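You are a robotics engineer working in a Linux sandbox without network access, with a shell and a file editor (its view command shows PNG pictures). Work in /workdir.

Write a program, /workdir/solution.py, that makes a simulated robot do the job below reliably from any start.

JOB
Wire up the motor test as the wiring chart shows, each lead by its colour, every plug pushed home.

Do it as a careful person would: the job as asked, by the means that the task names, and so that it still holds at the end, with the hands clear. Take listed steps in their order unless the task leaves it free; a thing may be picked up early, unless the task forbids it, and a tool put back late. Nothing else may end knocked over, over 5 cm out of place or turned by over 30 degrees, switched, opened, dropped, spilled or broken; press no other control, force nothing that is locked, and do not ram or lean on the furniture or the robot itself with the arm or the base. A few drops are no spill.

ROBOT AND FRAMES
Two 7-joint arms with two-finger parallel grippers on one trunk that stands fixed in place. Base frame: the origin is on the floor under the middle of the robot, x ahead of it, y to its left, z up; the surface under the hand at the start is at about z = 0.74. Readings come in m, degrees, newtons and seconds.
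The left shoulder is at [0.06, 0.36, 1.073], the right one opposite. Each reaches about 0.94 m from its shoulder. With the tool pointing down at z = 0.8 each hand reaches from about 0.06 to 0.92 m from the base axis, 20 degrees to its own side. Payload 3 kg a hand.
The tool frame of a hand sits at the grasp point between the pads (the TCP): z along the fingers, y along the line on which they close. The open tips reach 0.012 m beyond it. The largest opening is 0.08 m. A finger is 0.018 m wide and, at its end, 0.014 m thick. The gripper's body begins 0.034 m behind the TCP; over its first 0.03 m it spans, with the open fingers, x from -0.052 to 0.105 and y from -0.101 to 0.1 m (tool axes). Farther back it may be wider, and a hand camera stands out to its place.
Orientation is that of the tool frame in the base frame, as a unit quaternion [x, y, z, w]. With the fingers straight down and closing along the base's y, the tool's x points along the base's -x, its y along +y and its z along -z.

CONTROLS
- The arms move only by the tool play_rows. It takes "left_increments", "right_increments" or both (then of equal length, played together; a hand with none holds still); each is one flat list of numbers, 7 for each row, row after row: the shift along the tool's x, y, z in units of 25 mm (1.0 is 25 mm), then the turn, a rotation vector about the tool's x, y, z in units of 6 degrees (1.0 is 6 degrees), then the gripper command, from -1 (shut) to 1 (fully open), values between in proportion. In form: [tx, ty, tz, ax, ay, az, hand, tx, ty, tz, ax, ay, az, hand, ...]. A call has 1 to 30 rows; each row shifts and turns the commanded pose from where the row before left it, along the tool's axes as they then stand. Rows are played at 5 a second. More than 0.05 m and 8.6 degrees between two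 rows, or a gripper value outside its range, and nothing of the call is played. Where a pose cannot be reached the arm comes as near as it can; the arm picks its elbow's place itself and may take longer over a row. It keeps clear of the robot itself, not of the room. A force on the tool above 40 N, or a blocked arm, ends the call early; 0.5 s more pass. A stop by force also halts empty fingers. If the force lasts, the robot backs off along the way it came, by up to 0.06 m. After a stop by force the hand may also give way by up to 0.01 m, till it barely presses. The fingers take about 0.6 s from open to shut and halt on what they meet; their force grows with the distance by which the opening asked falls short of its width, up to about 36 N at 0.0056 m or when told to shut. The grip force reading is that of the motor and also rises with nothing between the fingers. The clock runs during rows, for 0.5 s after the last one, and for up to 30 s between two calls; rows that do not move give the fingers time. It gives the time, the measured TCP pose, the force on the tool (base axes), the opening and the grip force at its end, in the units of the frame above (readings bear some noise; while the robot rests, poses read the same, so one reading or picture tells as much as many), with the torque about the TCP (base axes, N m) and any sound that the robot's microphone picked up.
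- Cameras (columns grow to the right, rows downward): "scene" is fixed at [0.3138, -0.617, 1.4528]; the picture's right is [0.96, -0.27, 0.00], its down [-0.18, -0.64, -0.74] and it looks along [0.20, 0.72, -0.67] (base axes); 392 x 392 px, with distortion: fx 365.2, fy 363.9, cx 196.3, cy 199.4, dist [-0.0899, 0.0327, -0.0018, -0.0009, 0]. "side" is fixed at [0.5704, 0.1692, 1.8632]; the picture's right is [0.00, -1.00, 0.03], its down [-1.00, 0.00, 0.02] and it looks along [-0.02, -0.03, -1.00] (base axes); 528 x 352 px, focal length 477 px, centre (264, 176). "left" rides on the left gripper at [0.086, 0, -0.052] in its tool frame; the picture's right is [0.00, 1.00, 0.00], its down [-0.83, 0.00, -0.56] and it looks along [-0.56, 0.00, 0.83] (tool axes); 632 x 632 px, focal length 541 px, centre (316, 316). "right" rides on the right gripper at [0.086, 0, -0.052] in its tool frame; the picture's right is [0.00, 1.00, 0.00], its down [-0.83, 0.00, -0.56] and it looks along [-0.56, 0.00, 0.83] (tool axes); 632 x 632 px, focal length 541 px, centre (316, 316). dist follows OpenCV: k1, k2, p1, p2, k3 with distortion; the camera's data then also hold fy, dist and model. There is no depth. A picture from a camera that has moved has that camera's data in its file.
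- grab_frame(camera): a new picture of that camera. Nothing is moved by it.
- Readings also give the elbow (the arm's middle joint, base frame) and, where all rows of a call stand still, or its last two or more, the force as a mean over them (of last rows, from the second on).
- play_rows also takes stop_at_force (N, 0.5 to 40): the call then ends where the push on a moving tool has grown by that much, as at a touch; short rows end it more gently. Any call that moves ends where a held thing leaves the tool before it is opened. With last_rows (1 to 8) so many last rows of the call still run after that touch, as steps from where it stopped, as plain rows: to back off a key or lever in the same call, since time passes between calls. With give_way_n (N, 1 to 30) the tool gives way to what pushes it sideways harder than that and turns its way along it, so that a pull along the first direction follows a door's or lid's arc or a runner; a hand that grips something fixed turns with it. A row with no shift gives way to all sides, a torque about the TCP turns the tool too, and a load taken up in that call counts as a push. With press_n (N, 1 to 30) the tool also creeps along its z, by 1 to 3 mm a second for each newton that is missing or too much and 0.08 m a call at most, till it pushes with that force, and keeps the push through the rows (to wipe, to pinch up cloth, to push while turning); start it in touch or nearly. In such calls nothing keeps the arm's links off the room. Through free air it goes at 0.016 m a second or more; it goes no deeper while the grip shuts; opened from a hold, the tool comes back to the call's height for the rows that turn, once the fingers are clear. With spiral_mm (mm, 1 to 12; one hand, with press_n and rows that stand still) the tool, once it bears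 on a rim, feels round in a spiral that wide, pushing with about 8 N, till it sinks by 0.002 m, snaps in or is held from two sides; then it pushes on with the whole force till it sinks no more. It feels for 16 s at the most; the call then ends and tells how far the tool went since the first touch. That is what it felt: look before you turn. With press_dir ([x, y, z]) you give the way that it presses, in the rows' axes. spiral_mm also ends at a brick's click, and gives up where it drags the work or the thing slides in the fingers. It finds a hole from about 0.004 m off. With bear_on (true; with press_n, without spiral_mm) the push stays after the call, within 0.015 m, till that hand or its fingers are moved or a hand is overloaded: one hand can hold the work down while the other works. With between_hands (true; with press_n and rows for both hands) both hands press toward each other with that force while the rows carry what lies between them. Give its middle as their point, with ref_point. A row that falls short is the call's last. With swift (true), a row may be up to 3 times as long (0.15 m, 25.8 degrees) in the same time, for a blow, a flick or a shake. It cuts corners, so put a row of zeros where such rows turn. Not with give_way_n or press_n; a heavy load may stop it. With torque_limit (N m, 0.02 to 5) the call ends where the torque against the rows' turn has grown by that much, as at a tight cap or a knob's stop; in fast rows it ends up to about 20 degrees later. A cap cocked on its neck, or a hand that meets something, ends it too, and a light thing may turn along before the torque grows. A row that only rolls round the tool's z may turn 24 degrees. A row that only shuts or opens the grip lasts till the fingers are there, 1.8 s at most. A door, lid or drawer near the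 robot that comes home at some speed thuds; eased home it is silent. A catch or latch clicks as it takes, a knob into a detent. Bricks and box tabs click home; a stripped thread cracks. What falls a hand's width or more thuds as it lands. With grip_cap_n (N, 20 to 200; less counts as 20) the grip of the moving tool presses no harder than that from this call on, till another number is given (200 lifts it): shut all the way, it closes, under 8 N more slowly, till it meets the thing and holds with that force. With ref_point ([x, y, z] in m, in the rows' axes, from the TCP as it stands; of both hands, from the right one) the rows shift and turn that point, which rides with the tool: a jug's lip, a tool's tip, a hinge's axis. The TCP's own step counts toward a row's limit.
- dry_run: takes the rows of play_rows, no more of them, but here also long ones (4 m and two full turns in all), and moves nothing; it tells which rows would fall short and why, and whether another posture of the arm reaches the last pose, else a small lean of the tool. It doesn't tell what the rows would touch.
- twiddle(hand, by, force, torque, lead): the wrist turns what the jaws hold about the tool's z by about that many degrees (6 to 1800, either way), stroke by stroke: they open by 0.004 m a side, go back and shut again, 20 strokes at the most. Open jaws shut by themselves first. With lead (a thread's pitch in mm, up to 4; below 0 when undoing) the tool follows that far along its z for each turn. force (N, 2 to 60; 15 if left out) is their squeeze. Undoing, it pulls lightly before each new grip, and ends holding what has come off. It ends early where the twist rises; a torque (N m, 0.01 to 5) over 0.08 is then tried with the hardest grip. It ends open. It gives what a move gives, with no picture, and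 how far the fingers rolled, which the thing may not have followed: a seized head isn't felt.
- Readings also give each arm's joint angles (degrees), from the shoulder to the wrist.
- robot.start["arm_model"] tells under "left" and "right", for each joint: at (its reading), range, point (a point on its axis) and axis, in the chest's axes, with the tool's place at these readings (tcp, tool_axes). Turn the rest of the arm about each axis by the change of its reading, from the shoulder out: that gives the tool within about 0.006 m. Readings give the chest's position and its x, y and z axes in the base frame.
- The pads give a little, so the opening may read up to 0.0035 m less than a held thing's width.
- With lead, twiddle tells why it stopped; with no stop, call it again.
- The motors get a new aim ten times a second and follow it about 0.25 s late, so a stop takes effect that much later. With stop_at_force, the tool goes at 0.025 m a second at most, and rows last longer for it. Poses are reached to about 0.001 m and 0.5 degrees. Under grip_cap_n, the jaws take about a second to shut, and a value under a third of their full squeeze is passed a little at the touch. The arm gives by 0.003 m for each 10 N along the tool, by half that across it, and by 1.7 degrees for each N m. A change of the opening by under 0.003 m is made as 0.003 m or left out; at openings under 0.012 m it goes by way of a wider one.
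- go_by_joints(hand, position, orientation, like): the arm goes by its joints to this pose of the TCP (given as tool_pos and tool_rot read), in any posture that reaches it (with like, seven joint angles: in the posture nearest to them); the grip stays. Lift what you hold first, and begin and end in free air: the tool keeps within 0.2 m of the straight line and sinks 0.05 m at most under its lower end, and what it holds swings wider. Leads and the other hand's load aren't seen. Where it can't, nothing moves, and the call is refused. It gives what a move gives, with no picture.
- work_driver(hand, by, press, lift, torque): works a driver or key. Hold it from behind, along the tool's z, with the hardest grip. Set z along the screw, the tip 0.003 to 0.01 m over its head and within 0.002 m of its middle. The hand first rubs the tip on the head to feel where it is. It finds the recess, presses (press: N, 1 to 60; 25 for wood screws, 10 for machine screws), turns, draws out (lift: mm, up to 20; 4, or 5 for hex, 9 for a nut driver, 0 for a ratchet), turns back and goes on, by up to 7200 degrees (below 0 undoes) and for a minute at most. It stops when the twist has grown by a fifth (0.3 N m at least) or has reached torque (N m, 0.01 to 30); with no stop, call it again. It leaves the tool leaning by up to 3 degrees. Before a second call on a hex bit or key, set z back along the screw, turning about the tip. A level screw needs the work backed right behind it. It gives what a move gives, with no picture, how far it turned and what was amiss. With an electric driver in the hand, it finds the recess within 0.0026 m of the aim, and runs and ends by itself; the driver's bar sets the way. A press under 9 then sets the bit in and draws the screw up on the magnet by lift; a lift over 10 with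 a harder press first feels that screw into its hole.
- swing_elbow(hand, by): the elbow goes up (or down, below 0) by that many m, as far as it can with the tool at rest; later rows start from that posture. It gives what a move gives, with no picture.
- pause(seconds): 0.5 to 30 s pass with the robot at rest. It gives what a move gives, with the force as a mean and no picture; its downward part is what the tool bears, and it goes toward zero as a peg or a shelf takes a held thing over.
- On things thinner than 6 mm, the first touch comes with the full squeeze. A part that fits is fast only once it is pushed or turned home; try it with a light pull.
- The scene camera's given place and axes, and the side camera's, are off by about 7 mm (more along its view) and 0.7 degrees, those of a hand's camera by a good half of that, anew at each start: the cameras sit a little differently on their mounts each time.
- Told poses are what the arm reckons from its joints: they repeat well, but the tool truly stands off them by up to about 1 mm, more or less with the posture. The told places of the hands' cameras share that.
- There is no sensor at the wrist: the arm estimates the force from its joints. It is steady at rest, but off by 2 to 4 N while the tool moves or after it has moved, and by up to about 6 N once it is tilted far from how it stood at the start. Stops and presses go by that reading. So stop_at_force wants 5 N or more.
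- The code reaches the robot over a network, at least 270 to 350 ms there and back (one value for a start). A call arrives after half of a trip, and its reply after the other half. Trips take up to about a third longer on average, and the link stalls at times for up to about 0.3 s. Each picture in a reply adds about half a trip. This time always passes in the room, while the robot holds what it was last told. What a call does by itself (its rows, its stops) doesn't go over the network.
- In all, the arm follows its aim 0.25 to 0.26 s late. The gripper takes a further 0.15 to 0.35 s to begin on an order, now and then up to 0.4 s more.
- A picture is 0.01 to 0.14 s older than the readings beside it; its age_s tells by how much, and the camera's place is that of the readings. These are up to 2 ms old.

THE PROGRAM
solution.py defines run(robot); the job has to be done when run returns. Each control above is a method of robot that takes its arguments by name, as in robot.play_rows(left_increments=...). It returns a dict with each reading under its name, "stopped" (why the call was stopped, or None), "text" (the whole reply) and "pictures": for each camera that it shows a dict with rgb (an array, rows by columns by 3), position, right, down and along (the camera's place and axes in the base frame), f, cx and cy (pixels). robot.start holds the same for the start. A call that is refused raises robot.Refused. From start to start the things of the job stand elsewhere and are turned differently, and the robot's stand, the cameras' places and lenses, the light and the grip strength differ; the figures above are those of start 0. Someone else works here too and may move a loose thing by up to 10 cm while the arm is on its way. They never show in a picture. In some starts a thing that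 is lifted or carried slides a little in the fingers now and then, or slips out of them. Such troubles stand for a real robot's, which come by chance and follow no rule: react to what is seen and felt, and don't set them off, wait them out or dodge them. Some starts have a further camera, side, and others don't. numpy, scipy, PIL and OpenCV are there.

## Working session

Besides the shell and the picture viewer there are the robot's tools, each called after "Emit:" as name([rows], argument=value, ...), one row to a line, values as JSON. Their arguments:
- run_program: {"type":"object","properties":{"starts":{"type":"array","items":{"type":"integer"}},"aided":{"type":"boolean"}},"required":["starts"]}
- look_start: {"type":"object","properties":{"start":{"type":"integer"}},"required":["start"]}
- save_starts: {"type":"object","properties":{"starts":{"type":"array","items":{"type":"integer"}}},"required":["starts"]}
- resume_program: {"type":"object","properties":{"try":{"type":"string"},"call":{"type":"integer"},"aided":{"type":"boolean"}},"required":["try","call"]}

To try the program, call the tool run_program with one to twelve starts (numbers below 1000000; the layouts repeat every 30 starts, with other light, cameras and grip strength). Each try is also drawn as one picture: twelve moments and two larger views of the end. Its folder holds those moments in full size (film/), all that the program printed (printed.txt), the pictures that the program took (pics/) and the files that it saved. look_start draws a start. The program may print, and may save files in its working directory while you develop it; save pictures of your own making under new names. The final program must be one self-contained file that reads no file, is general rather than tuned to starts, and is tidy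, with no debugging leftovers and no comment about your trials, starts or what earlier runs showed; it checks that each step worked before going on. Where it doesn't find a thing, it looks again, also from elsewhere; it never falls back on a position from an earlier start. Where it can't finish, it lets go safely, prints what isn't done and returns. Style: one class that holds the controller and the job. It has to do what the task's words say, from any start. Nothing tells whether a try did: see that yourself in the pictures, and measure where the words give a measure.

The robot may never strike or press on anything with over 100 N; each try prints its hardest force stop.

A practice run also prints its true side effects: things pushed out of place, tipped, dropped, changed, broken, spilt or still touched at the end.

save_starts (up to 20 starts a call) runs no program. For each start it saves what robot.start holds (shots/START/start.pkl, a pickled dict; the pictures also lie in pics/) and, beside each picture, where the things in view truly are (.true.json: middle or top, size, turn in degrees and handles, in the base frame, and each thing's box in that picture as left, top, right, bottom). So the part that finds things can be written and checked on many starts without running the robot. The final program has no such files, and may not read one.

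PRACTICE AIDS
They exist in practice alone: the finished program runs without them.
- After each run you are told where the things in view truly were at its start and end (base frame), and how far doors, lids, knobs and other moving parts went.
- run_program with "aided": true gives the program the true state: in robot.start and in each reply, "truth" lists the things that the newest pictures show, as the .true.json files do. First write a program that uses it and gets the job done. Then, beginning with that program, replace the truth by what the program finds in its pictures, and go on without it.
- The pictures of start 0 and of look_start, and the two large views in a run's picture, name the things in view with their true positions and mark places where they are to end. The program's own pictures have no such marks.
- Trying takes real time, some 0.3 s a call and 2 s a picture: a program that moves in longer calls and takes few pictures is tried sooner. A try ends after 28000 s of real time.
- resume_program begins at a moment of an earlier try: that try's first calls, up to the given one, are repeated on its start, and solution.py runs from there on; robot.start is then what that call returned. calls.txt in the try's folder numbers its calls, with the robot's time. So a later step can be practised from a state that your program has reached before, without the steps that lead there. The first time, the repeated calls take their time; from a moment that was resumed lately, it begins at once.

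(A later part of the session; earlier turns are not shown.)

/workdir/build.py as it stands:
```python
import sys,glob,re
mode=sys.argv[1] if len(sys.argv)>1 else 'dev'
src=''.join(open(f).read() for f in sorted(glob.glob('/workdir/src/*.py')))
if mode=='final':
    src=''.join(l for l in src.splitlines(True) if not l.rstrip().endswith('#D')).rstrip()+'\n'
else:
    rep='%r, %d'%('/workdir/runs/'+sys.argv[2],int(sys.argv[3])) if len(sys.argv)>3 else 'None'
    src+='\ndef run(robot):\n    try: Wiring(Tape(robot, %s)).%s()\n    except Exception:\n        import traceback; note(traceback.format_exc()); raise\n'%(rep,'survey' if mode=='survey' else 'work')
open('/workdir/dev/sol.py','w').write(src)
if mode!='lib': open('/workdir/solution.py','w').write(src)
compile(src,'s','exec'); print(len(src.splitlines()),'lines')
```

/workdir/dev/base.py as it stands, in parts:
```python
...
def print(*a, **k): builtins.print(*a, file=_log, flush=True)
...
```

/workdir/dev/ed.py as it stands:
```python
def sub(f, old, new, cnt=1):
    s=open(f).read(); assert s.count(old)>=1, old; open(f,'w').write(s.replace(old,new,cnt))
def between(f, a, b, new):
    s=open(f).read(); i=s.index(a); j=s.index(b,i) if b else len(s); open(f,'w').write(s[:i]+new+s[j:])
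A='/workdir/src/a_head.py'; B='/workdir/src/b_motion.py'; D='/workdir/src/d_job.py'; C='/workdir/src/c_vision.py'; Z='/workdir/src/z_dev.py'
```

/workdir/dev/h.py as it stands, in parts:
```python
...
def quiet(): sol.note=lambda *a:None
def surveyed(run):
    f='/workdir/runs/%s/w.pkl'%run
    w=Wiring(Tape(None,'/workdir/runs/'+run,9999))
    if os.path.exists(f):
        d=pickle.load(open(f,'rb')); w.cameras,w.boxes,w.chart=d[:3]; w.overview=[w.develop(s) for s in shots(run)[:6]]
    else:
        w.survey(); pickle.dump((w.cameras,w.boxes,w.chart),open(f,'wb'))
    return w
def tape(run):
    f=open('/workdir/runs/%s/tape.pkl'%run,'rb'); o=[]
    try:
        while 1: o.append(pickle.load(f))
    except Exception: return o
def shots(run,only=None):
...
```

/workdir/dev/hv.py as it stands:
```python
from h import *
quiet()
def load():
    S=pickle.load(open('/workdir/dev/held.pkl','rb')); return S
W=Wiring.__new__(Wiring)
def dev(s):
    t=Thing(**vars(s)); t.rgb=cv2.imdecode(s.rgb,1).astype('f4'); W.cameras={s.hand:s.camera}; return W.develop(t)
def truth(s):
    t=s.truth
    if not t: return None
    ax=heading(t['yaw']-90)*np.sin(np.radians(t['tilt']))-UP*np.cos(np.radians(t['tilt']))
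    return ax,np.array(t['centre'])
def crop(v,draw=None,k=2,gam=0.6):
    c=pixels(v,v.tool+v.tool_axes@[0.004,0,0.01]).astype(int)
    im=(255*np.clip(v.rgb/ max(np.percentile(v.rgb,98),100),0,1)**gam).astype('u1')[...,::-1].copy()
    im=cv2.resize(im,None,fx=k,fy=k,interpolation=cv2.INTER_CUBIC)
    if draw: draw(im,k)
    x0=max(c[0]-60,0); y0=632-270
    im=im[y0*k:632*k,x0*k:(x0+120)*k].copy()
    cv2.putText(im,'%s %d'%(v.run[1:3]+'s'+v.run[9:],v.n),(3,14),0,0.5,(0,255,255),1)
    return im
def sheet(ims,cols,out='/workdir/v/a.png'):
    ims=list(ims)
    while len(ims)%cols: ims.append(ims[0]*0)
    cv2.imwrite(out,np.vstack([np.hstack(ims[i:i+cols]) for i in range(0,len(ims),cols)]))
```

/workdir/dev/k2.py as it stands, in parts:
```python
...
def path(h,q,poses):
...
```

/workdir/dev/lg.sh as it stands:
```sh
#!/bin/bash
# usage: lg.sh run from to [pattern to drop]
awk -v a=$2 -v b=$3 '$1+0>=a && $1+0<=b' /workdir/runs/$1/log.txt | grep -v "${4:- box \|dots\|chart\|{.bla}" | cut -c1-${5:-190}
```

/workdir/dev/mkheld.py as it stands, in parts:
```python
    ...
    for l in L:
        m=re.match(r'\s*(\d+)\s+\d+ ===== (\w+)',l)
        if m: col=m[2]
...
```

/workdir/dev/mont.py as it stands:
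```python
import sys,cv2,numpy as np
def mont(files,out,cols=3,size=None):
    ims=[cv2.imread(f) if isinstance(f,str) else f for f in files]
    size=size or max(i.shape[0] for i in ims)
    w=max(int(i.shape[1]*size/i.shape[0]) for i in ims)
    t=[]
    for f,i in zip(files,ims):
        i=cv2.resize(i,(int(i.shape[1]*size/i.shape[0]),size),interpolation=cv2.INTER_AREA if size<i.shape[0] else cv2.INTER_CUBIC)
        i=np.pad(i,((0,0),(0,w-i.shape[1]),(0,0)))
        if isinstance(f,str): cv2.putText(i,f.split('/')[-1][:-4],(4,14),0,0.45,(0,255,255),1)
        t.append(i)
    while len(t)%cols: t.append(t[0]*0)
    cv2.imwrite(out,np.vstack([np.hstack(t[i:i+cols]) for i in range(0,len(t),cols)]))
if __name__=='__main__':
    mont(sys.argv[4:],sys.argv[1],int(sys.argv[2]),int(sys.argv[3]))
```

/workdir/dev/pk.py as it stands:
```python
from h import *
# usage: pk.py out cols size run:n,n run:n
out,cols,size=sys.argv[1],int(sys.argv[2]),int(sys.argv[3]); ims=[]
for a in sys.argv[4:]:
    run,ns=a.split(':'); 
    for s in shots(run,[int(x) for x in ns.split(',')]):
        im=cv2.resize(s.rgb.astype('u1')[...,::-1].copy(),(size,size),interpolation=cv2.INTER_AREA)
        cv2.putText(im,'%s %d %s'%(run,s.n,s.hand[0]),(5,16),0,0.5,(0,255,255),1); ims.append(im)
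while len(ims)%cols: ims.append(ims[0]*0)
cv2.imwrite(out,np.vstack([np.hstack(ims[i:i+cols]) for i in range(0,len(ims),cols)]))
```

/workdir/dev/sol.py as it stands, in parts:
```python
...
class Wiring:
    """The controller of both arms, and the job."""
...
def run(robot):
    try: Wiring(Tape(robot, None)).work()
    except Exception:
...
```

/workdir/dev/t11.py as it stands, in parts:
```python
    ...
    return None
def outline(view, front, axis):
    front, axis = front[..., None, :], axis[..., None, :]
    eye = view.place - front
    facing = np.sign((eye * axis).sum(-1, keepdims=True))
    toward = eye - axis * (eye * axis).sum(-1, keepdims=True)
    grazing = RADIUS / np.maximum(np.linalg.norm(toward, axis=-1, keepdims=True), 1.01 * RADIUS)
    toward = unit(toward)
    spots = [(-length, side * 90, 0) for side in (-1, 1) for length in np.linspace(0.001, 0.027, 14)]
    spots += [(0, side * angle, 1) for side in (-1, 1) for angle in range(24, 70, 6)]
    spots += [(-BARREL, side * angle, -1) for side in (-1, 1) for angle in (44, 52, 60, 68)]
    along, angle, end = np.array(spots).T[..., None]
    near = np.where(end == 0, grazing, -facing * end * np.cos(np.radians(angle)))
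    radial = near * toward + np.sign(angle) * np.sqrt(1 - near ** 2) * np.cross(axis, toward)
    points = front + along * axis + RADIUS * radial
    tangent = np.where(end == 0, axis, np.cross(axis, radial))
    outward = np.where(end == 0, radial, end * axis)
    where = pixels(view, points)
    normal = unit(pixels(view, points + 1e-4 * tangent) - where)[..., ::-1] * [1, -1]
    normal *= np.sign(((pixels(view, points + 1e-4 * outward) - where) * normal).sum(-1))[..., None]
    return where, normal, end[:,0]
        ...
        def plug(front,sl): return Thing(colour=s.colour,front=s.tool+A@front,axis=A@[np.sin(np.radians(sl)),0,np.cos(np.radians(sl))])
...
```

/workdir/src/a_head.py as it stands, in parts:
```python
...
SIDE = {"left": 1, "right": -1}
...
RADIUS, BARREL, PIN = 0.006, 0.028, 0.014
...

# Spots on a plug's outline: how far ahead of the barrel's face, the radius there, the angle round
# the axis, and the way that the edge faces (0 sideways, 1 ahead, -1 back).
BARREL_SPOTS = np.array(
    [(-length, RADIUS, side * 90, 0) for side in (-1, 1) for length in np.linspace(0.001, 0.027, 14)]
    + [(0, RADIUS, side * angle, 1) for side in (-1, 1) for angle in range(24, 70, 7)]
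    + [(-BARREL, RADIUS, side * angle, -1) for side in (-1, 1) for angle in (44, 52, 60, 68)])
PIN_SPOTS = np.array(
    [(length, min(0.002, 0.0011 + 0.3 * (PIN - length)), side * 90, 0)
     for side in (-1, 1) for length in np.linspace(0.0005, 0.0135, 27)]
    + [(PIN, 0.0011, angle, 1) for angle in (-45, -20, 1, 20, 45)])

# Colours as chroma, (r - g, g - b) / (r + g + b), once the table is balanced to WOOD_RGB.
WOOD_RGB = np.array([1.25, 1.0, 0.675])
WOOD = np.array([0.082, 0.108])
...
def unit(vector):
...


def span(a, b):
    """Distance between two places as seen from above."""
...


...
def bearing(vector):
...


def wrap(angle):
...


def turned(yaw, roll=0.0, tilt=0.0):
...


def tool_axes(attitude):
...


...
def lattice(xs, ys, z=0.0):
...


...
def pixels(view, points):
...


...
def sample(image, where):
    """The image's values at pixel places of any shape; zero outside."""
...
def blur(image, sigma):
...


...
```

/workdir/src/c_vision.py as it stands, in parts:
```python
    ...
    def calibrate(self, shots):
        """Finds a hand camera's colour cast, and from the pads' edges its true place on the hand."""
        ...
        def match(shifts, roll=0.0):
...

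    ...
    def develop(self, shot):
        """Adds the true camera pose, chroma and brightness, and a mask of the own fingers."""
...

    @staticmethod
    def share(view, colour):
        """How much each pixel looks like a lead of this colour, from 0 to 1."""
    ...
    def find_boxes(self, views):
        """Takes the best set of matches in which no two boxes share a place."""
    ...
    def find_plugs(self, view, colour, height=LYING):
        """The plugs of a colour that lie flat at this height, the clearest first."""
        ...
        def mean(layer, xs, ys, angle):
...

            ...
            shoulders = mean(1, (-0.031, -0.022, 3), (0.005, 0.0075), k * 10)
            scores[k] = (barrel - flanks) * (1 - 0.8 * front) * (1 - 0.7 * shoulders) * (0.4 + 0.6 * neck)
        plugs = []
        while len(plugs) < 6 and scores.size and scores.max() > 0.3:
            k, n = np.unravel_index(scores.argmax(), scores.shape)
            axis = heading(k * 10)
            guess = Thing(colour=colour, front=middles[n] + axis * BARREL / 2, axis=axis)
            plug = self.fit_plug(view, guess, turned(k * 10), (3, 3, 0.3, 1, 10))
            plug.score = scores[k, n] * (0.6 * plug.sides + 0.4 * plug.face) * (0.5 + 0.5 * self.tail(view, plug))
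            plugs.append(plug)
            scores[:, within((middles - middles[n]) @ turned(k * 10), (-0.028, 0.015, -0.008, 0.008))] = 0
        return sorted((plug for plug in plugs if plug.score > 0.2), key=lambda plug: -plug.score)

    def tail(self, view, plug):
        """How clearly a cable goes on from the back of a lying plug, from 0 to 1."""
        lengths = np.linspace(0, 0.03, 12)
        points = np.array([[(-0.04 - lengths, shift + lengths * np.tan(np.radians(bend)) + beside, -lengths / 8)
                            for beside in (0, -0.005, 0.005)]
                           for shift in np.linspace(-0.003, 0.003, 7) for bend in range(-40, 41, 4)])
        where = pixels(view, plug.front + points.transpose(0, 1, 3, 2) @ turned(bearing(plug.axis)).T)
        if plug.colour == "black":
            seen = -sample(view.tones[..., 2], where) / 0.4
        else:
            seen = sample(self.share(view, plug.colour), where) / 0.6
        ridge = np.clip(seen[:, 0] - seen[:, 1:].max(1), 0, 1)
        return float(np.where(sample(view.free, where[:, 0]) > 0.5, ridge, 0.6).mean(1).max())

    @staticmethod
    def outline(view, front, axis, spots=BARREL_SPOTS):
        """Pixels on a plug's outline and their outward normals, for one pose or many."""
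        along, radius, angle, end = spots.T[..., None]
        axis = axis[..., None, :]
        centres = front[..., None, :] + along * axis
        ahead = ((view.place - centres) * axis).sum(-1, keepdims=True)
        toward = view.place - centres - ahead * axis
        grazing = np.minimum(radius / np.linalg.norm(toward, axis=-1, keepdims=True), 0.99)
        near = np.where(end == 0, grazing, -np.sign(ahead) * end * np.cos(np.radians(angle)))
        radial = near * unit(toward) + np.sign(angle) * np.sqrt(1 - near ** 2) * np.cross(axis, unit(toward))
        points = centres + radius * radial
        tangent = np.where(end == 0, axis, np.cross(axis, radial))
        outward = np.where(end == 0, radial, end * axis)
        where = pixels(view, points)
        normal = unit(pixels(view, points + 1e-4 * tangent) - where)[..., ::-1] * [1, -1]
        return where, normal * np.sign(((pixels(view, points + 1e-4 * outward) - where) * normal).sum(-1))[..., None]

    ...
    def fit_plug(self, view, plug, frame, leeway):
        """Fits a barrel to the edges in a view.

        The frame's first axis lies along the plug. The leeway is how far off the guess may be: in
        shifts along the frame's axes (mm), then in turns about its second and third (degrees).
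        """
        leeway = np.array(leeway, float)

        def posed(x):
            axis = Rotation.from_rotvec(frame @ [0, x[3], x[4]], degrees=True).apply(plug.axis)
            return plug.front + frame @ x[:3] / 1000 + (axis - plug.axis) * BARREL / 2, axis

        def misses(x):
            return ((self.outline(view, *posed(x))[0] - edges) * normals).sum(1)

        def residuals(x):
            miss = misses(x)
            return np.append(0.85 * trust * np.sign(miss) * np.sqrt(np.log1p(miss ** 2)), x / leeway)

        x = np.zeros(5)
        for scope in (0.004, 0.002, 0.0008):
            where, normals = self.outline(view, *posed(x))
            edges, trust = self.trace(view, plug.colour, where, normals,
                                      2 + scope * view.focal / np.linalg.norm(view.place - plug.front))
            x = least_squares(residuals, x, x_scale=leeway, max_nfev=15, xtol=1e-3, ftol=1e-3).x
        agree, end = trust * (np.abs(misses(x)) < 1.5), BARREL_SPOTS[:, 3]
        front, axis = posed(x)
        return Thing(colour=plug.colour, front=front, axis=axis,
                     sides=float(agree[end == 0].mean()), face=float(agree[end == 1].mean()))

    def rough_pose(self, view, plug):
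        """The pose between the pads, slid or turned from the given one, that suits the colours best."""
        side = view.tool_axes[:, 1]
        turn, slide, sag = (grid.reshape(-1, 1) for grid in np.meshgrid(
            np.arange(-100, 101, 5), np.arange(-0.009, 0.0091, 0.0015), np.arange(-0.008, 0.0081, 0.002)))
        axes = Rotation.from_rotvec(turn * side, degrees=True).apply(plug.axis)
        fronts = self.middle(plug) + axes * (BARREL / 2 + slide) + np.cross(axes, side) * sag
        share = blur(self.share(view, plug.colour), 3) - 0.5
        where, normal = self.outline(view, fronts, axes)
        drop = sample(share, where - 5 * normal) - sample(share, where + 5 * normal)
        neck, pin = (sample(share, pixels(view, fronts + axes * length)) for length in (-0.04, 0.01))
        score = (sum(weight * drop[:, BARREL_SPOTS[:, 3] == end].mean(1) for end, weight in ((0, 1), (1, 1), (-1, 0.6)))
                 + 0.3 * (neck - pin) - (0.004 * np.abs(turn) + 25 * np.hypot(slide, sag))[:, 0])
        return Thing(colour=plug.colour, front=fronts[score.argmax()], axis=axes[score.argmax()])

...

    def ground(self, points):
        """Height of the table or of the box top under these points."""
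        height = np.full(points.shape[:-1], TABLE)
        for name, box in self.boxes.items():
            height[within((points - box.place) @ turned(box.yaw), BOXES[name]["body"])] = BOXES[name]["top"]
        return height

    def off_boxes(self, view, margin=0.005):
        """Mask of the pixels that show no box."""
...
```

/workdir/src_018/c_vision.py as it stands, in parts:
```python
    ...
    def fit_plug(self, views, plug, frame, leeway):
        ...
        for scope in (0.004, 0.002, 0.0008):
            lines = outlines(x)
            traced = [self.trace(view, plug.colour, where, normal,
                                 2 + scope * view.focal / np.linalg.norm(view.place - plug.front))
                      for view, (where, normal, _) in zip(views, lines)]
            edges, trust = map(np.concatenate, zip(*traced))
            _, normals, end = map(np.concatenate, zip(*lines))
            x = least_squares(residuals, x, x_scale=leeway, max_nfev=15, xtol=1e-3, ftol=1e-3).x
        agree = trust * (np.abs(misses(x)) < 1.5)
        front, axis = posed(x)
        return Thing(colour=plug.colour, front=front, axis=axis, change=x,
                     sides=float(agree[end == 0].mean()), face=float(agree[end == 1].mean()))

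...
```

```bash
cd /workdir/dev; python3 - <<'E'
from ed import *
between(A,'# Spots on a plug','\n# Colours as chroma','''# Spots on a plug's outline: how far ahead of the barrel's face, the radius there, the angle round
# the axis, and the way that the edge faces (0 sideways, 1 ahead, -1 back).
OUTLINE = {
    "sides": [(-length, RADIUS, side * 90, 0) for side in (-1, 1) for length in np.linspace(0.001, 0.026, 12)],
    "face": [(0, RADIUS, side * angle, 1) for side in (-1, 1) for angle in range(24, 70, 7)],
    "back": [(-BARREL, 0.0058, side * angle, -1) for side in (-1, 1) for angle in (44, 52, 60, 68)],
    "pin": [(length, min(0.00183, 0.001 + 0.3 * (PIN - length)), side * 90, 0)
            for side in (-1, 1) for length in np.linspace(0.0005, 0.0135, 14)],
    "tip": [(PIN, 0.0009, angle, 1) for angle in (-45, -20, 1, 20, 45)]}
SPOTS = np.concatenate(list(OUTLINE.values()))
PARTS = np.array([part for part, spots in OUTLINE.items() for _ in spots])
ON_PIN = SPOTS[:, 0] > 0
''')
sub(C,"def outline(view, front, axis, spots=BARREL_SPOTS):","def outline(view, front, axis):")
sub(C,"along, radius, angle, end = spots.T[..., None]","along, radius, angle, end = SPOTS.T[..., None]")
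sub(C,'''            x = least_squares(residuals''','''            trust[ON_PIN] = 0
            x = least_squares(residuals''')
sub(C,"agree, end = trust * (np.abs(misses(x)) < 1.5), BARREL_SPOTS[:, 3]","agree = trust * (np.abs(misses(x)) < 1.5)")
sub(C,'''sides=float(agree[end == 0].mean()), face=float(agree[end == 1].mean()))''','''sides=float(agree[PARTS == "sides"].mean()), face=float(agree[PARTS == "face"].mean()))''')
between(C,'    def rough_pose(','    def ground(','''    def edges(self, view, colour):
        """Edge strength in 16 directions: of the edges that lead out of this colour, and of all."""
        def slopes(image):
            return np.stack([cv2.Sobel(image, cv2.CV_32F, *order) / 8 for order in ((1, 0), (0, 1))], -1)

        light = slopes(np.sqrt(blur(view.rgb, 1)))
        own = slopes(blur(-1.5 * view.tones[..., 2] if colour == "black" else self.share(view, colour), 1.5))
        maps = []
        for angle in np.arange(16) * 22.5:
            across, along = turned(angle).T[:2, :2].astype("f4")
            step = np.maximum(np.linalg.norm(light @ across, axis=2) - 0.7 * np.linalg.norm(light @ along, axis=2), 0)
            strength = 1.25 * step / (step + 0.25)
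            maps.append([strength * np.clip(own @ across / -0.04, 0, 1), strength])
        return np.array(maps)

    def find_held(self, view, plug, turns):
        """Finds a plug between the pads, where it may have slid and turned by one of these angles."""
        side, middle = view.tool_axes[:, 1], self.middle(plug)
        sight = unit(middle - view.place)
        frame = np.array([np.cross(side, sight), sight, side]) / 1000
        sharp = self.edges(view, plug.colour)
        broad = np.array([[cv2.dilate(image, np.ones((5, 7))) for image in pair] for pair in sharp])
        share = blur(self.share(view, plug.colour), 2) - 0.5

        def posed(x):
            axes = Rotation.from_rotvec(x[:, 3:] * side, degrees=True).apply(plug.axis)
            return middle + x[:, :3] @ frame + axes * BARREL / 2, axes

        def merit(x, maps):
            fronts, axes = posed(x)
            where, normal = self.outline(view, fronts, axes)
            way = np.round(np.arctan2(normal[..., 1], normal[..., 0]) * 8 / np.pi).astype(int) % 16
            column, row = np.clip(np.round(where), 0, len(share) - 1).astype(int).transpose(2, 0, 1)
            cosine = axes @ -sight
            sine = np.sqrt(1 - cosine ** 2)
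            shown = ~ON_PIN | (np.outer(sine, SPOTS[:, 0] - 0.0005) > -RADIUS * cosine[:, None])
            seen = maps[way, ON_PIN.astype(int), row, column] * shown
            left, right = np.split((seen - 0.45 * shown)[:, PARTS == "pin"], 2, 1)
            neck, pin = (sample(share, pixels(view, fronts + axes * length)) for length in (-0.04, 0.01))
            shift = x[:, :3] @ frame
            sag = np.abs((np.cross(axes, side) * shift).sum(1))
            return (sum(weight * seen[:, PARTS == part].mean(1)
                        for part, weight in (("sides", 1), ("face", 1.2), ("back", 0.8), ("tip", 0.5)))
                    + 0.06 * sine * (left + right + 2 * np.minimum(left, right)).sum(1) + 0.3 * (neck - pin)
                    - 0.012 * np.minimum(np.abs(x[:, 3]), 20 + 0.2 * np.abs(x[:, 3]))
                    - 30 * np.linalg.norm(shift, axis=1) - 60 * np.minimum(sag, 0.004))

        grid = np.array(list(product(range(-10, 11), (-4, 0, 4), (-1, 0, 1), turns)), float)
        scores, found, chance = merit(grid, broad), [], np.random.default_rng(0)
        for _ in range(4):
            best = grid[scores.argmax()]
            scores[(np.abs(grid - best) < [2.5, 9, 9, 11]).all(1)] = -np.inf
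            for spread in (1, 0.6, 0.35, 0.2):
                near = best + chance.normal(size=(200, 4)) * [0.6, 2, 0.5, 3 * (len(turns) > 1)] * spread
                best = near[np.argsort(merit(near, sharp))[-8:]].mean(0)
            found.append(best)
        fronts, axes = posed(np.array(found))
        scores = merit(np.array(found), sharp)
        return Thing(colour=plug.colour, front=fronts[scores.argmax()], axis=axes[scores.argmax()], score=scores.max())

''')
E
cd ..; python3 build.py lib; cd dev; cat > t16.py <<'E'
from hv import *
import time
def cases(S):
    last={}
    for s in S:
        A=s.tool_axes; t=s.truth
        ht=np.degrees(np.arctan2(A[2,0],-A[2,2]))
        kind='across' if abs(s.slant)>45 else 'regrip' if ht>60 else 'over'
        if kind=='regrip': last[s.run]=(t['tilt']-ht) if t else None
        if kind=='over' and (s.width>0.013 or abs(ht)>12): continue
        ts=(t['tilt']-ht if kind=='across' else last.get(s.run)) if t else None
        if s.run=='018_start1' and s.n<40: ts=164
        yield s,kind,ts
def one(a):
    s,kind,ts=a
    v=dev(s); A=s.tool_axes; t=s.truth
    p=Thing(colour=s.colour,front=s.tool+A@([0.014,0,0.0088] if kind=='across' else [0,0,0.0215]),axis=A[:,0] if kind=='across' else A[:,2])
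    sl=lambda f:np.degrees(np.arctan2(*(f.axis@A)[::2]))
    if kind=='regrip' and ts is not None: p.axis=A@[np.sin(np.radians(ts)),0,np.cos(np.radians(ts))]
    h=W.find_held(v,p,[0] if kind=='regrip' else range(-100,101,5))
    side=A[:,1]
    f=W.fit_plug(v,h,np.column_stack([h.axis,side,np.cross(h.axis,side)]),(1,1,1,0.1,0.3))
    ref=ts if ts is not None else sl(p)
    d=lambda h:((h.front-h.axis*0.010-t['centre'])@A*1000) if t else np.zeros(3)+np.nan
    line='%s %d %s %s true %s %s dh %s df %s sc %.2f s %.2f f %.2f err %.1f'%(s.run,s.n,kind,s.colour[:3],'%.0f'%ts if ts is not None else '-',((h.front-s.tool)@A*1000).round(1),d(h).round(1),d(f).round(1),h.score,f.sides,f.face,sl(h)-ref)
    im=None
    if abs(sl(h)-ref)>4.5 or f.face<0.5 or np.abs(d(h)).max()>4:
        def draw(im,k):
            for c in W.outline(v,h.front,h.axis)[0]: cv2.circle(im,tuple((c*k+k/2).astype(int)),1,(0,0,255),-1)
        im=crop(v,draw)
    return kind,line,im,(np.r_[sl(h)-ref,d(h),d(f)] if t and ts is not None else None)
if __name__=='__main__':
    from multiprocessing import Pool
    cv2.setNumThreads(1); t0=time.time()
    S=[s for s in load() if len(sys.argv)<2 or s.run>=sys.argv[1]]
    R=Pool(2).map(one,list(cases(S)))
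    open('t16.txt','w').write('\n'.join(r[1] for r in R))
    for r in R:
        if r[2] is not None: print(r[1])
    sheet([r[2] for r in R if r[2] is not None][:16],8)
    for k in ('across','regrip','over'):
        e=np.array([r[3] for r in R if r[0]==k and r[3] is not None]); print(k,len(e),'mean',e.mean(0).round(1),'sd',e.std(0).round(1),'max',np.abs(e).max(0).round(1))
    print(time.time()-t0)
E
OMP_NUM_THREADS=1 python3 t16.py
```

```text
1444 lines
014_start3 243 over pur true - [ 0.5  0.5 21. ] dh [nan nan nan] df [nan nan nan] sc 2.58 s 0.91 f 1.00 err 9.0
014_start3 278 over pur true - [ 0.1  0.3 20. ] dh [nan nan nan] df [nan nan nan] sc 2.66 s 0.83 f 0.57 err 6.3
017_start1 215 regrip bla true -1 [-1.   1.  13.8] dh [-2.  -0.2 -7.8] df [-2.   0.  -7.1] sc 1.73 s 0.63 f 0.00 err 0.0
017_start1 253 regrip bla true -1 [-2.3  1.8 14.1] dh [-1.7  1.2 -7.7] df [ 0.1  0.8 -5.5] sc 1.81 s 0.46 f 0.29 err 0.0
017_start1 309 regrip bla true -2 [-1.1 -0.5 12.3] dh [ 0.6 -0.6 -8.7] df [ 1.   0.  -6.9] sc 1.50 s 0.45 f 0.14 err 0.0
017_start2 73 regrip gre true 1 [-3.6  2.1 16. ] dh [-4.5 -0.5 -4.7] df [-1.8  0.8 -3.2] sc 0.64 s 0.88 f 0.00 err 0.0
017_start2 235 across bla true 72 [12.2  0.3 13.6] dh [-2.7  0.2  4.2] df [-2.6  0.2  4. ] sc 4.75 s 0.21 f 1.00 err -7.2
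017_start2 351 across blu true 91 [14.8  0.9  8.9] dh [ 1.8  0.7 -0.1] df [ 2.2  0.6 -0.2] sc 3.23 s 0.54 f 0.43 err 0.2
017_start3 250 regrip bla true -1 [-0.4 -1.  12.4] dh [ 0.5 -0.5 -9.1] df [ 1.3 -0.6 -8.2] sc 1.63 s 0.38 f 0.12 err -0.0
017_start3 285 regrip bla true -14 [ 0.4 -0.3 20.8] dh [0.  0.4 0.3] df [-0.7  0.4  0.2] sc 1.42 s 0.71 f 0.16 err -0.0
017_start6 201 regrip bla true -0 [-0.4  0.4 12.1] dh [ 0.4  0.8 -9.2] df [ 1.2  0.8 -7.5] sc 1.49 s 0.40 f 0.21 err 0.0
017_start6 230 regrip bla true -1 [-0.4 -1.4 13.5] dh [ 0.5  0.9 -9.9] df [ 0.7  0.8 -8.9] sc 1.62 s 0.67 f 0.14 err -0.0
018_start0 169 regrip bla true -0 [-0.2 -1.5 12.4] dh [ 0.2 -0.  -9.6] df [ 0.4 -0.2 -8. ] sc 1.88 s 0.77 f 0.07 err 0.0
018_start0 225 regrip bla true -10 [ 0.3 -0.6 15.6] dh [ 0.4 -0.2 -6.9] df [ 1.4 -0.3 -3.2] sc 1.64 s 0.80 f 0.07 err 0.0
018_start3 140 across pur true - [11.9  0.3  9.2] dh [nan nan nan] df [nan nan nan] sc 3.41 s 0.67 f 1.00 err -6.5
018_start3 183 regrip bla true -1 [-0.1 -0.1 13.9] dh [ 0.6  0.1 -9.2] df [ 1.4  0.  -8.1] sc 1.76 s 0.37 f 0.14 err 0.0
018_start3 192 over bla true -1 [-0.2 -0.6 22.8] dh [-0.4 -1.3  0.2] df [ 0.1 -1.1 -0.2] sc 1.60 s 0.40 f 0.28 err 0.5
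018_start3 212 across bla true 71 [12.6  0.8 13.8] dh [-4.5  1.   4.1] df [-3.2  0.9  3.2] sc 3.73 s 0.19 f 1.00 err -6.8
018_start3 217 regrip bla true -19 [ 1.   2.1 17.6] dh [ 1.2  1.  -4.5] df [ 0.5  0.4 -4.5] sc 1.32 s 0.61 f 0.00 err 0.0
018_start3 224 over bla true -19 [-4.4  0.7 27.7] dh [-5.8  1.3  5.4] df [-5.5  1.3  5. ] sc 2.36 s 0.34 f 1.00 err 6.5
018_start3 226 over bla true -19 [-4.7  1.  26.4] dh [-5.3  1.1  3.9] df [-3.9  1.1  2.9] sc 2.70 s 0.39 f 0.93 err 2.8
018_start3 291 regrip bla true -0 [-1.2  2.5 13.2] dh [-1.8  1.3 -8.2] df [-1.7  1.2 -6.9] sc 1.50 s 0.54 f 0.09 err -0.0
across 77 mean [-0.3 -1.   0.4  0.6 -0.7  0.4  0.4] sd [1.4 1.1 0.7 1.  0.9 0.7 0.9] max [7.2 4.5 1.9 4.2 3.2 1.8 4. ]
regrip 70 mean [-0.  -0.9  0.4 -0.6 -0.7  0.4 -0.5] sd [0.  1.  0.6 3.5 0.9 0.6 2.9] max [0.  4.5 1.6 9.9 2.7 1.5 8.9]
over 73 mean [ 0.1 -1.4 -0.1  1.2 -1.7 -0.1  1.3] sd [1.4 1.1 1.1 1.1 1.  1.1 1.1] max [6.5 5.8 2.1 5.4 5.5 2.2 5. ]
162.06710696220398
```

```bash
cd /workdir; for r in 018_start0 018_start3 018_start7 017_start6 017_start2; do echo $r; awk '/ insert /{printf "\n  %s %s %s: ",$4,$5,$6} / peck /{for(i=1;i<=NF;i++) if($i=="depth") printf "%s ",$(i+1)} / home /{s=$0; sub(/.*home [a-z]* [A-Z]*/,"",s); printf "%s",s}' runs/$r/log.txt; echo; done
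```

```text
018_start0

  stand D left: 2.1 2.1 5.8 9.2  True [-1.8  0.  16.1]
  voltmeter POS right: 2.2 2.2 6.7 9.5  True [-1.4 -0.2 16. ]
  voltmeter NEG right: 1.8 1.8 5.3 8.7  True [-0.6 -0.2 15.3]
  stand C left: 2.8 6.3  True [-1.   0.6 16.2]
  stand A left: 1.5 2.6 5.4 8.8  True [-1.5 -0.3 15.4]
  supply NEG left: 0.3 0.4 0.7 1.1 1.3 1.6 1.4 1.6 1.8 1.6 1.7 1.7 
  supply NEG left: 4.3 8.0  True [ 0.1 -0.1 15.6]
  stand B left: 4.0 7.3  True [-0.5  0.6 14.8]
  ammeter NEG left: 2.8 2.9 5.9 9.0  True [ 0.1  0.  15.9]
  supply POS left: 2.4 2.4 6.1 9.7  True [-0.9  0.3 16.3]
  switch IN left: 3.3 3.3 6.3 9.9  True [-0.8 -0.2 16.7]
  ammeter POS right: 2.2 2.2 5.1 8.5  True [-0.3 -0.2 15.4]
  switch OUT left: 2.6 2.6 6.1 9.9  True [-1.3  0.2 15.9]
018_start3

  stand D left: 2.6 2.6 6.2 9.7  True [-2.3  0.4 16.9]
  voltmeter POS left: 3.1 3.1 6.8 7.9  True [-2.   0.6 17.3]
  voltmeter NEG right: 2.0 2.0 6.1 9.4  True [-0.5  0.  16.2]
  stand C right: 3.8 3.8 7.0 10.2  True [-2.2 -0.4 17. ]
  stand A right: 4.6 8.1  True [-1.2 -0.5 15.8]
  supply NEG left: 2.2 2.4 3.1 3.3 3.1 3.3 3.3 3.7 3.8 3.6 4.1 4.0 4.2 
  supply NEG left: 3.4 3.4 6.4 9.6  True [-1.2  0.1 16.4]
  stand B left: 3.6 5.8  True [-2.3 -0.4 16.5]
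  ammeter NEG right: 2.1 2.1 6.0 9.1  True [-1.3  0.4 15.9]
  supply POS left: 2.9 3.0 3.3 6.7 10.3  True [-2.9  0.3 17.2]
  switch IN left: 2.9 2.9 7.1 10.1  True [-1.2  0.3 17.3]
  ammeter POS right: 1.6 3.0 5.2 8.7  True [-1.8  0.3 15.8]
  switch OUT right: 2.3 2.3 5.8 9.5  True [-1.2  0.4 16.5]
018_start7

  stand D left: 1.7 5.5 8.6  True [-1.1  0.4 15.3]
  voltmeter POS left: 2.2 2.2 5.0 8.5  True [-0.3 -0.2 15.1]
  voltmeter NEG right: 2.3 2.3 6.2 9.7  True [-1.6 -0.  16.1]
  stand C left: 
  stand C left: 
  stand C left: 
017_start6

  stand D left: 1.5 5.8 9.1  True [-0.7 -0.1 15.6]
  voltmeter POS right: 3.1 3.1 7.2 10.4  True [-1.5  0.1 17.1]
  voltmeter NEG right: 
  voltmeter NEG right: 
  voltmeter NEG right: 
  stand A left: 4.9  True [ 0.4  0.8 15.6]
  supply NEG left: 3.9 5.5  True [ 0.7 -0.1 14.9]
  stand B left: 
  stand B left: 
  ammeter POS right: 
  ammeter POS right: 
  ammeter POS right: 
017_start2

  stand D left: 
  stand D left: 
  voltmeter NEG right: 
  voltmeter NEG right: 
  voltmeter NEG right: 
  stand B left: 
  stand B left: 
  stand B left: 
  supply POS left: 
  supply POS left: 
  supply POS left: 
```

```bash
cd /workdir/dev; cat > t17.py <<'E'
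from h import *
import re,time
quiet()
def do(run):
    d='/workdir/runs/%s/'%run
    L=open(d+'log.txt').read().splitlines()
    heldn={int(l.split()[0]) for l in L if re.match(r'\s*\d+\s+\d+ held',l)}
    colat={}; 
    for l in L:
        m=re.match(r'\s*(\d+)\s+\d+ ===== (\w+)',l)
        if m: colat[int(m[1])]=m[2]
    ss=shots(run); w=Wiring.__new__(Wiring); w.home={}
    first=ss[:6]
    if os.path.exists(d+'w.pkl'): w.cameras,w.boxes,_=pickle.load(open(d+'w.pkl','rb'))[:3]
    else:
        w.cameras={h:w.calibrate([s for s in first if s.hand==h]) for h in SIDE}
        w.find_boxes([w.develop(s) for s in first]); pickle.dump((w.cameras,w.boxes,{}),open(d+'w.pkl','wb'))
    out=[]
    for s in ss[7:]:
        if s.n in heldn or not s.truth: continue
        cur=[c for n,c in sorted(colat.items()) if n<s.n]
        if not cur: continue
        v=w.develop(s)
        for col in {cur[-1],'black'}:
            tr=[t for t in s.truth if t['name']==col+' plug' and t['centre'][2]<0.757]
            got=set()
            for p in w.find_plugs(v,col):
                m=w.middle(p); lab=0
                for i,t in enumerate(tr):
                    if span(t['centre'],m)<0.011:
                        da=abs(wrap(bearing(p.axis)-(t['yaw']-90))); lab=1 if min(da,180-da)<25 else 2; got.add(i)
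                if col=='purple': lab=3
                c=pixels(v,m); k=v.focal/np.linalg.norm(v.place-m)
                M=cv2.getRotationMatrix2D(tuple(c),0,1500/k); M[:,2]+=[75,75]-c
                im=cv2.warpAffine(np.clip(v.rgb*1.3,0,255).astype('u1')[...,::-1].copy(),M,(150,150))
                f=(pixels(v,p.front+p.axis*0.03)-c)*1500/k+75; cv2.circle(im,tuple(f.astype(int)),3,(0,255,255),-1)
                out.append(Thing(run=run,n=s.n,col=col,lab=lab,score=p.score,sides=p.sides,face=p.face,parts=p.parts,im=im,m=m,dist=np.linalg.norm(v.place-m)))
            for i,t in enumerate(tr):
                if i not in got and sample(v.free*w.off_boxes(v),pixels(v,np.array(t['centre'])+[[0,0,0],[0.02,0,0],[-0.02,0,0],[0,0.02,0],[0,-0.02,0]])).min()>0.9:
                    m=np.array(t['centre']); c=pixels(v,m); k=v.focal/np.linalg.norm(v.place-m)
                    M=cv2.getRotationMatrix2D(tuple(c),0,1500/k); M[:,2]+=[75,75]-c
                    out.append(Thing(run=run,n=s.n,col=col,lab=-1,score=0,parts=(),m=m,dist=np.linalg.norm(v.place-m),im=cv2.warpAffine(np.clip(v.rgb*1.3,0,255).astype('u1')[...,::-1].copy(),M,(150,150))))
    return out
if __name__=='__main__':
    from multiprocessing import Pool
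    cv2.setNumThreads(1); t0=time.time()
    runs=[r for r in sorted(os.listdir('/workdir/runs')) if r[:3]>=sys.argv[1] and os.path.exists('/workdir/runs/%s/tape.pkl'%r)]
    R=sum(Pool(2).map(do,runs,1),[]); pickle.dump(R,open('lying.pkl','wb')); print(len(R),time.time()-t0)
E
python3 - <<'E'
from ed import *
between(C,'    def tail(','    @staticmethod\n    def outline(','''    def ends(self, view, plug):
        """How clearly a lying plug has a pin before it and a cable behind it, each from 0 to 1."""
        frame = turned(bearing(plug.axis))
        lengths = np.linspace(0.002, 0.022, 9)[:, None] * [1, 0, 0] + np.array([0, -0.005, 0.005])[:, None, None] * [0, 1, 0]
        tails = np.array([lengths @ turned(180 + bend).T + [-back, shift, -0.002] for bend in range(-120, 121, 6)
                          for back in (0.04, 0.046) for shift in (-0.002, 0, 0.002)])
        where = pixels(view, plug.front + tails @ frame.T)
        if plug.colour == "black":
            seen = -sample(view.tones[..., 2], where) / 0.4
        else:
            seen = sample(self.share(view, plug.colour), where) / 0.6
        ridge = np.where(sample(view.free, where[:, 0]) > 0.5, np.clip(seen[:, 0] - seen[:, 1:].max(1), 0, 1), 0.6)
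        strip = lattice(np.linspace(0.006, 0.012, 5), [-0.0045, -0.001, 0, 0.001, 0.0045])
        tones = sample(view.tones * np.float32([1, 1, 0.15]), pixels(view, plug.front + strip @ frame.T))
        contrast = np.linalg.norm(tones[:, 1:4, None] - tones[:, None, ::4], axis=3).min(2).max(1)
        return float(np.clip(contrast / 0.07, 0, 1).mean()), float(ridge.mean(1).max())

''')
sub(C,'''            plug.score = scores[k, n] * (0.6 * plug.sides + 0.4 * plug.face) * (0.5 + 0.5 * self.tail(view, plug))
''','''            plug.score = scores[k, n] * (0.6 * plug.sides + 0.4 * plug.face) * (0.4 + 0.3 * sum(self.ends(view, plug)))
            plug.parts = (scores[k, n], *self.ends(view, plug))  #D
''')
E
cd ..; python3 build.py lib; cd dev; OMP_NUM_THREADS=1 python3 t17.py 014; cat > t18.py <<'E'
from hv import *
R=pickle.load(open('lying.pkl','rb'))
for lab in (1,2,0,3,-1):
    r=[x for x in R if x.lab==lab]
    print(lab,len(r),np.percentile([x.score for x in r],[0,5,25,50,75,95,100]).round(2) if r else '')
def tag(x):
    im=x.im.copy(); cv2.putText(im,'%s %d %s'%(x.run[1:3]+'s'+x.run[9:],x.n,x.col[:3]),(2,12),0,0.4,(255,255,255),1); cv2.putText(im,'%d %.2f '%(x.lab,x.score)+' '.join('%.0f'%(p*10) for p in x.parts),(2,145),0,0.45,(255,255,255),1); return im
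a=sorted([x for x in R if x.lab==1],key=lambda x:x.score)[:24]
b=sorted([x for x in R if x.lab in (0,2)],key=lambda x:-x.score)[:24]
c=[x for x in R if x.lab==-1][:24]
d=sorted([x for x in R if x.lab==3 and x.score>0.25],key=lambda x:x.score)[:12]
pad=lambda l,n:[tag(x) for x in l]+[np.zeros((150,150,3),'u1')]*(n-len(l))
sheet(pad(a,24)+pad(b,24)+pad(c,24)+pad(d,12),12)
E
python3 t18.py
```

```text
1448 lines
1582 248.53936576843262
1 647 [0.2  0.39 0.69 0.79 0.87 0.94 1.  ]
2 9 [0.36 0.5  0.77 0.84 0.89 0.94 0.96]
0 758 [0.2  0.21 0.23 0.29 0.35 0.51 0.74]
3 160 [0.2  0.21 0.27 0.77 0.89 0.98 0.99]
-1 8 [0. 0. 0. 0. 0. 0. 0.]
```

View /workdir/v/a.png

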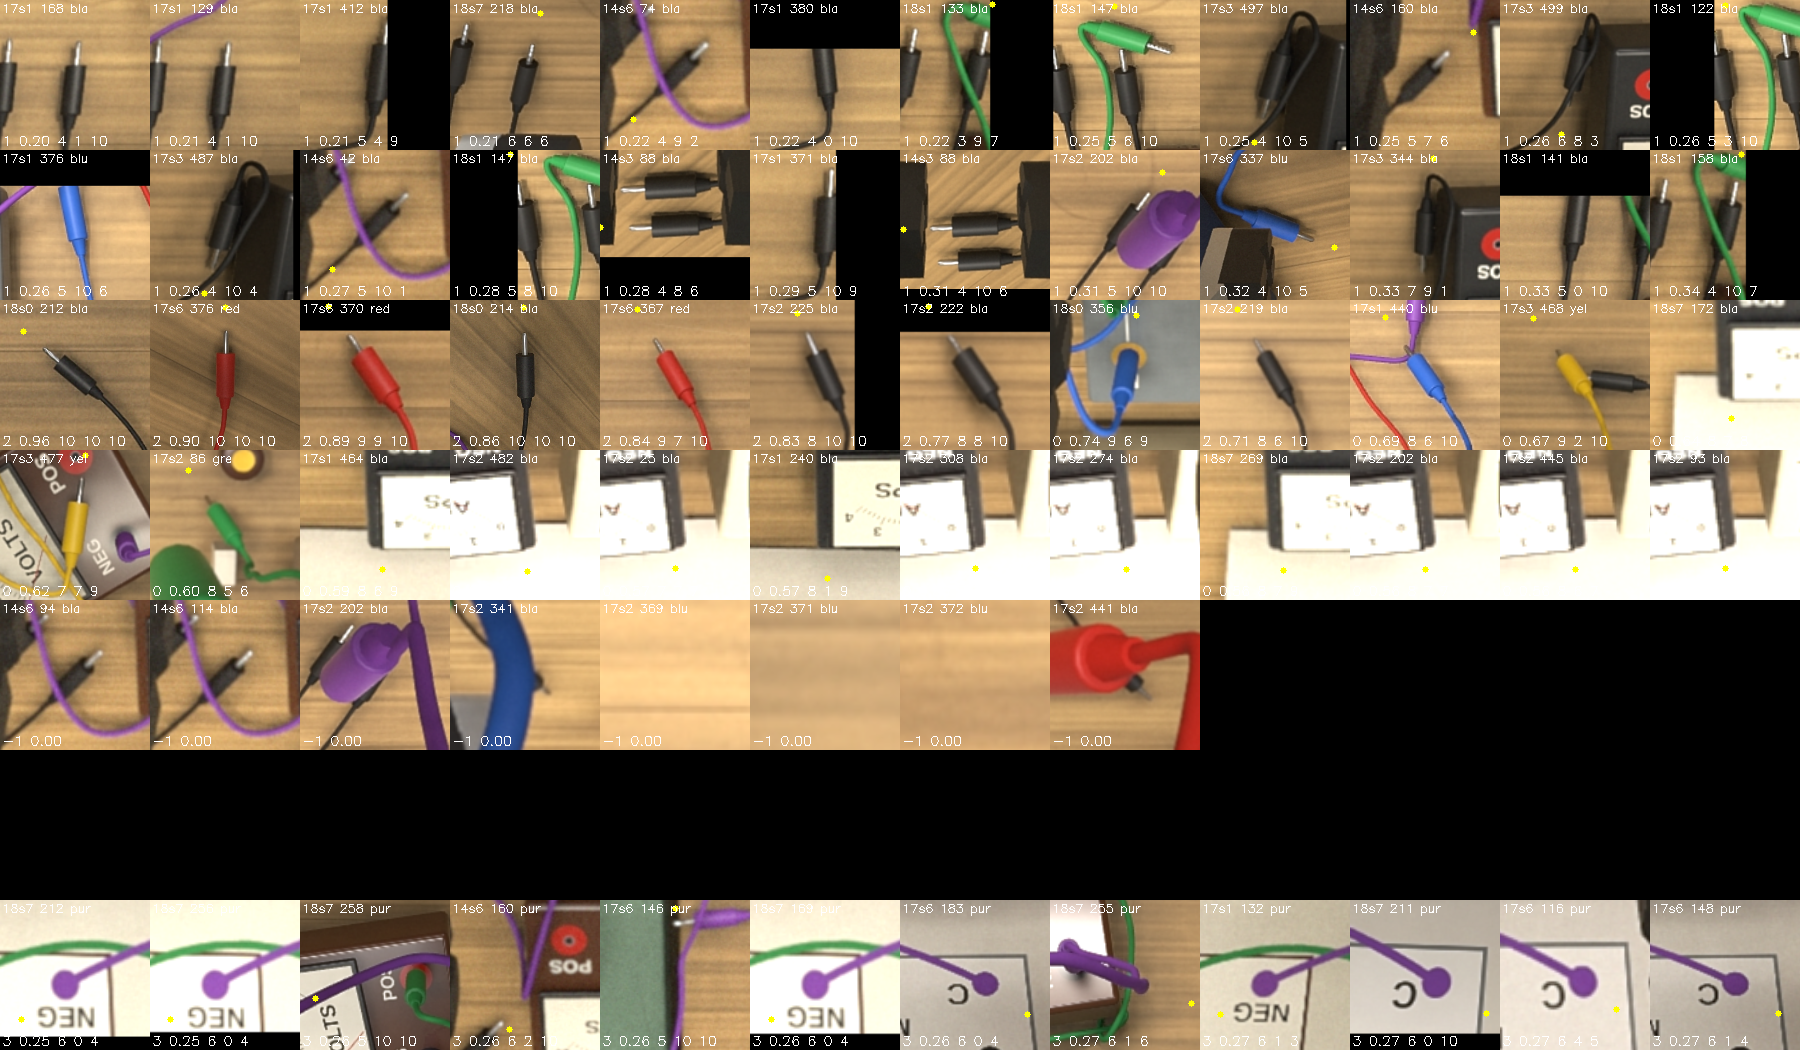

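```bash
cd /workdir/dev; ../dev/lg.sh 018_start7 241 280 ' box ' 170; python3 - <<'E'
from h import *
print([(s.n,s.hand) for s in shots('018_start7') if s.n>150])
E
python3 pk.py ../v/a.png 4 450 018_start7:161,162,168,204,211,241,251,252,255,258,262,269
```

```text
241  500 held 1 score 0.91 sides 0.77 face 1.00 front [-0.9  0.3 20.4] slant -0.2 TRUE []
241  500 ring [ 1.8 -0.5  0. ] 0.05
241  500 SETBACK the socket stand C was not where it had been
242  502    move left [0.596  0.2003 0.95  ] [-119.    0.    0.] err [-0.6 -0.2 -1.2] F [-0.6  0.2 -0.9] w 0.011 q [  15   11    1  124   -1   45 -101]
242  502 spot [0.38  0.08  0.746] cost 0.0 room 0.176 apart 0.098 anchor 0.242
243  503    move left [0.5954 0.2001 0.97  ] [-119.   -0.    0.] err [1.1 0.3 1.1] F [-0.6  3.3  0.3] w 0.011 q [  15    9    2  123   -1   48 -102]
244  507    swing left [0.38 0.08 0.97] [-28.   0. -30.] [ 34 -17   0 164 -45   4  50] None
245  510    move left [0.38   0.08   0.8114] [-28.   0. -30.] err [-0.3 -0.2 -0.2] F [-0.3  0.7  1. ] w 0.011 q [ -33   32   62  150 -128   29  114]
246  513    move left [0.38   0.08   0.7734] [-28.   0. -30.] err [ 0.3  0.8 -0.2] F [ 0.6  0.8 -1. ] w 0.011 q [ -38   51   62  150 -133   44  106]
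247  514    fingers left 0.05 0.0502 0.1
248  517    swing right [ 0.42 -0.48  1.1 ] [0. 0. 0.] [-19 -31   1 145   0  66 -19] None
249  520    move left [0.3803 0.0809 0.97  ] [-28.   0. -30.] err [ 1.  -0.1  0. ] F [ 1.3  0.7 -1.1] w 0.0502 q [-76  45 110 158 -90  42  76]
250  524    swing left [0.42 0.48 1.1 ] [0. 0. 0.] [-18 -32   0 145   0  66 -19] None
251  526    move left [0.5746 0.47   1.1541] [ 0.  0. 22.] err [-0.6  0.7 -0.4] F [-1.5 -4.2 -4.7] w 0.0442 q [-16   8   5  93  -5 100 -10]
251  526    move right [ 0.5746 -0.36    1.1541] [ 0.  0. 22.] err [ 0.3  0.8 -0.2] F [1.3 1.3 0.9] w 0.0442 q [-12   7  13  96  -1 100   1]
254  530    move left [0.6346 0.24   1.1541] [ 0.  0. 22.] err [ 2.9  2.  -0.5] F [-0.1 -0.2  1.1] w 0.0436 q [ -1  22  14  74   0 106  14]
254  530    move right [ 0.6346 -0.1     1.1541] [ 0.  0. 22.] err [-0.8 -0.6 -0.9] F [1.5 0.2 0.7] w 0.0442 q [  8  32  21  60  -1 109  28]
257  534    move left [0.3542 0.2    1.1171] [0. 0. 3.] err [ 1.7  0.8 -0.5] F [-0.7  0.9 -0.3] w 0.0436 q [  5 -41  19 147  14  76  16]
257  534    move right [ 0.3542 -0.14    1.1171] [0. 0. 3.] err [ 1.6 -0.2 -0.2] F [ 1.   0.2 -1.1] w 0.0442 q [ 10 -35  22 142  14  74  24]
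260  543    move left [0.42 0.48 1.1 ] [0. 0. 0.] err [ 0.7 -0.5 -0.3] F [-1.2  0.7 -0.9] w 0.0436 q [-10 -31  -7 145  -4  66 -15]
261  546    swing right [ 0.42 -0.48  1.1 ] [0. 0. 0.] [-18 -31   0 145   0  66 -18] None
262  549    move left [0.4996 0.17   1.103 ] [ 0.  0. 12.] err [-1.3  0.   1.3] F [-0.5  0.9 -0.1] w 0.0436 q [  5  -7  16 120   6  78  19]
262  549    move right [ 0.4996 -0.17    1.103 ] [ 0.  0. 12.] err [-0.7 -0.1  0.5] F [ 0.7  1.2 -0.6] w 0.0442 q [ -4  -7  24 120   7  78  18]
265  558    swing right [ 0.42 -0.48  1.1 ] [0. 0. 0.] [-19 -31   0 145   0  66 -18] None
266  561    move left [0.42 0.48 1.1 ] [0. 0. 0.] err [ 0.2 -1.4  0.2] F [-1.9  1.4 -1.6] w 0.0436 q [-10 -31  -8 145  -4  67 -14]
267  564    move left [0.4071 0.22   1.1055] [0. 0. 5.] err [ 1.1 -0.6 -0.2] F [-0.2  0.4  0.2] w 0.0436 q [  3 -30  16 142  10  73  14]
267  564    move right [ 0.4071 -0.12    1.1055] [0. 0. 5.] err [-0.2 -1.8  0.3] F [ 0.9 -0.5  0.9] w 0.0442 q [ -3 -25  32 134  16  73  21]
270  567    move left [0.42 0.48 1.1 ] [0. 0. 0.] err [0.9 0.  0.9] F [0.  1.  1.3] w 0.0436 q [-10 -31  -8 144  -4  67 -15]
271  570    swing right [ 0.42 -0.48  1.1 ] [0. 0. 0.] [-18 -31   0 145   0  66 -19] None
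[(154, 'left'), (165, 'left'), (166, 'right'), (168, 'left'), (169, 'right'), (171, 'left'), (172, 'right'), (175, 'left'), (178, 'left'), (184, 'left'), (189, 'left'), (197, 'left'), (208, 'left'), (209, 'right'), (211, 'left'), (212, 'right'), (214, 'left'), (215, 'right'), (218, 'left'), (221, 'left'), (228, 'left'), (233, 'left'), (241, 'left'), (252, 'left'), (253, 'right'), (255, 'left'), (256, 'right'), (258, 'left'), (259, 'right'), (263, 'left'), (264, 'right'), (268, 'left'), (269, 'right')]
```

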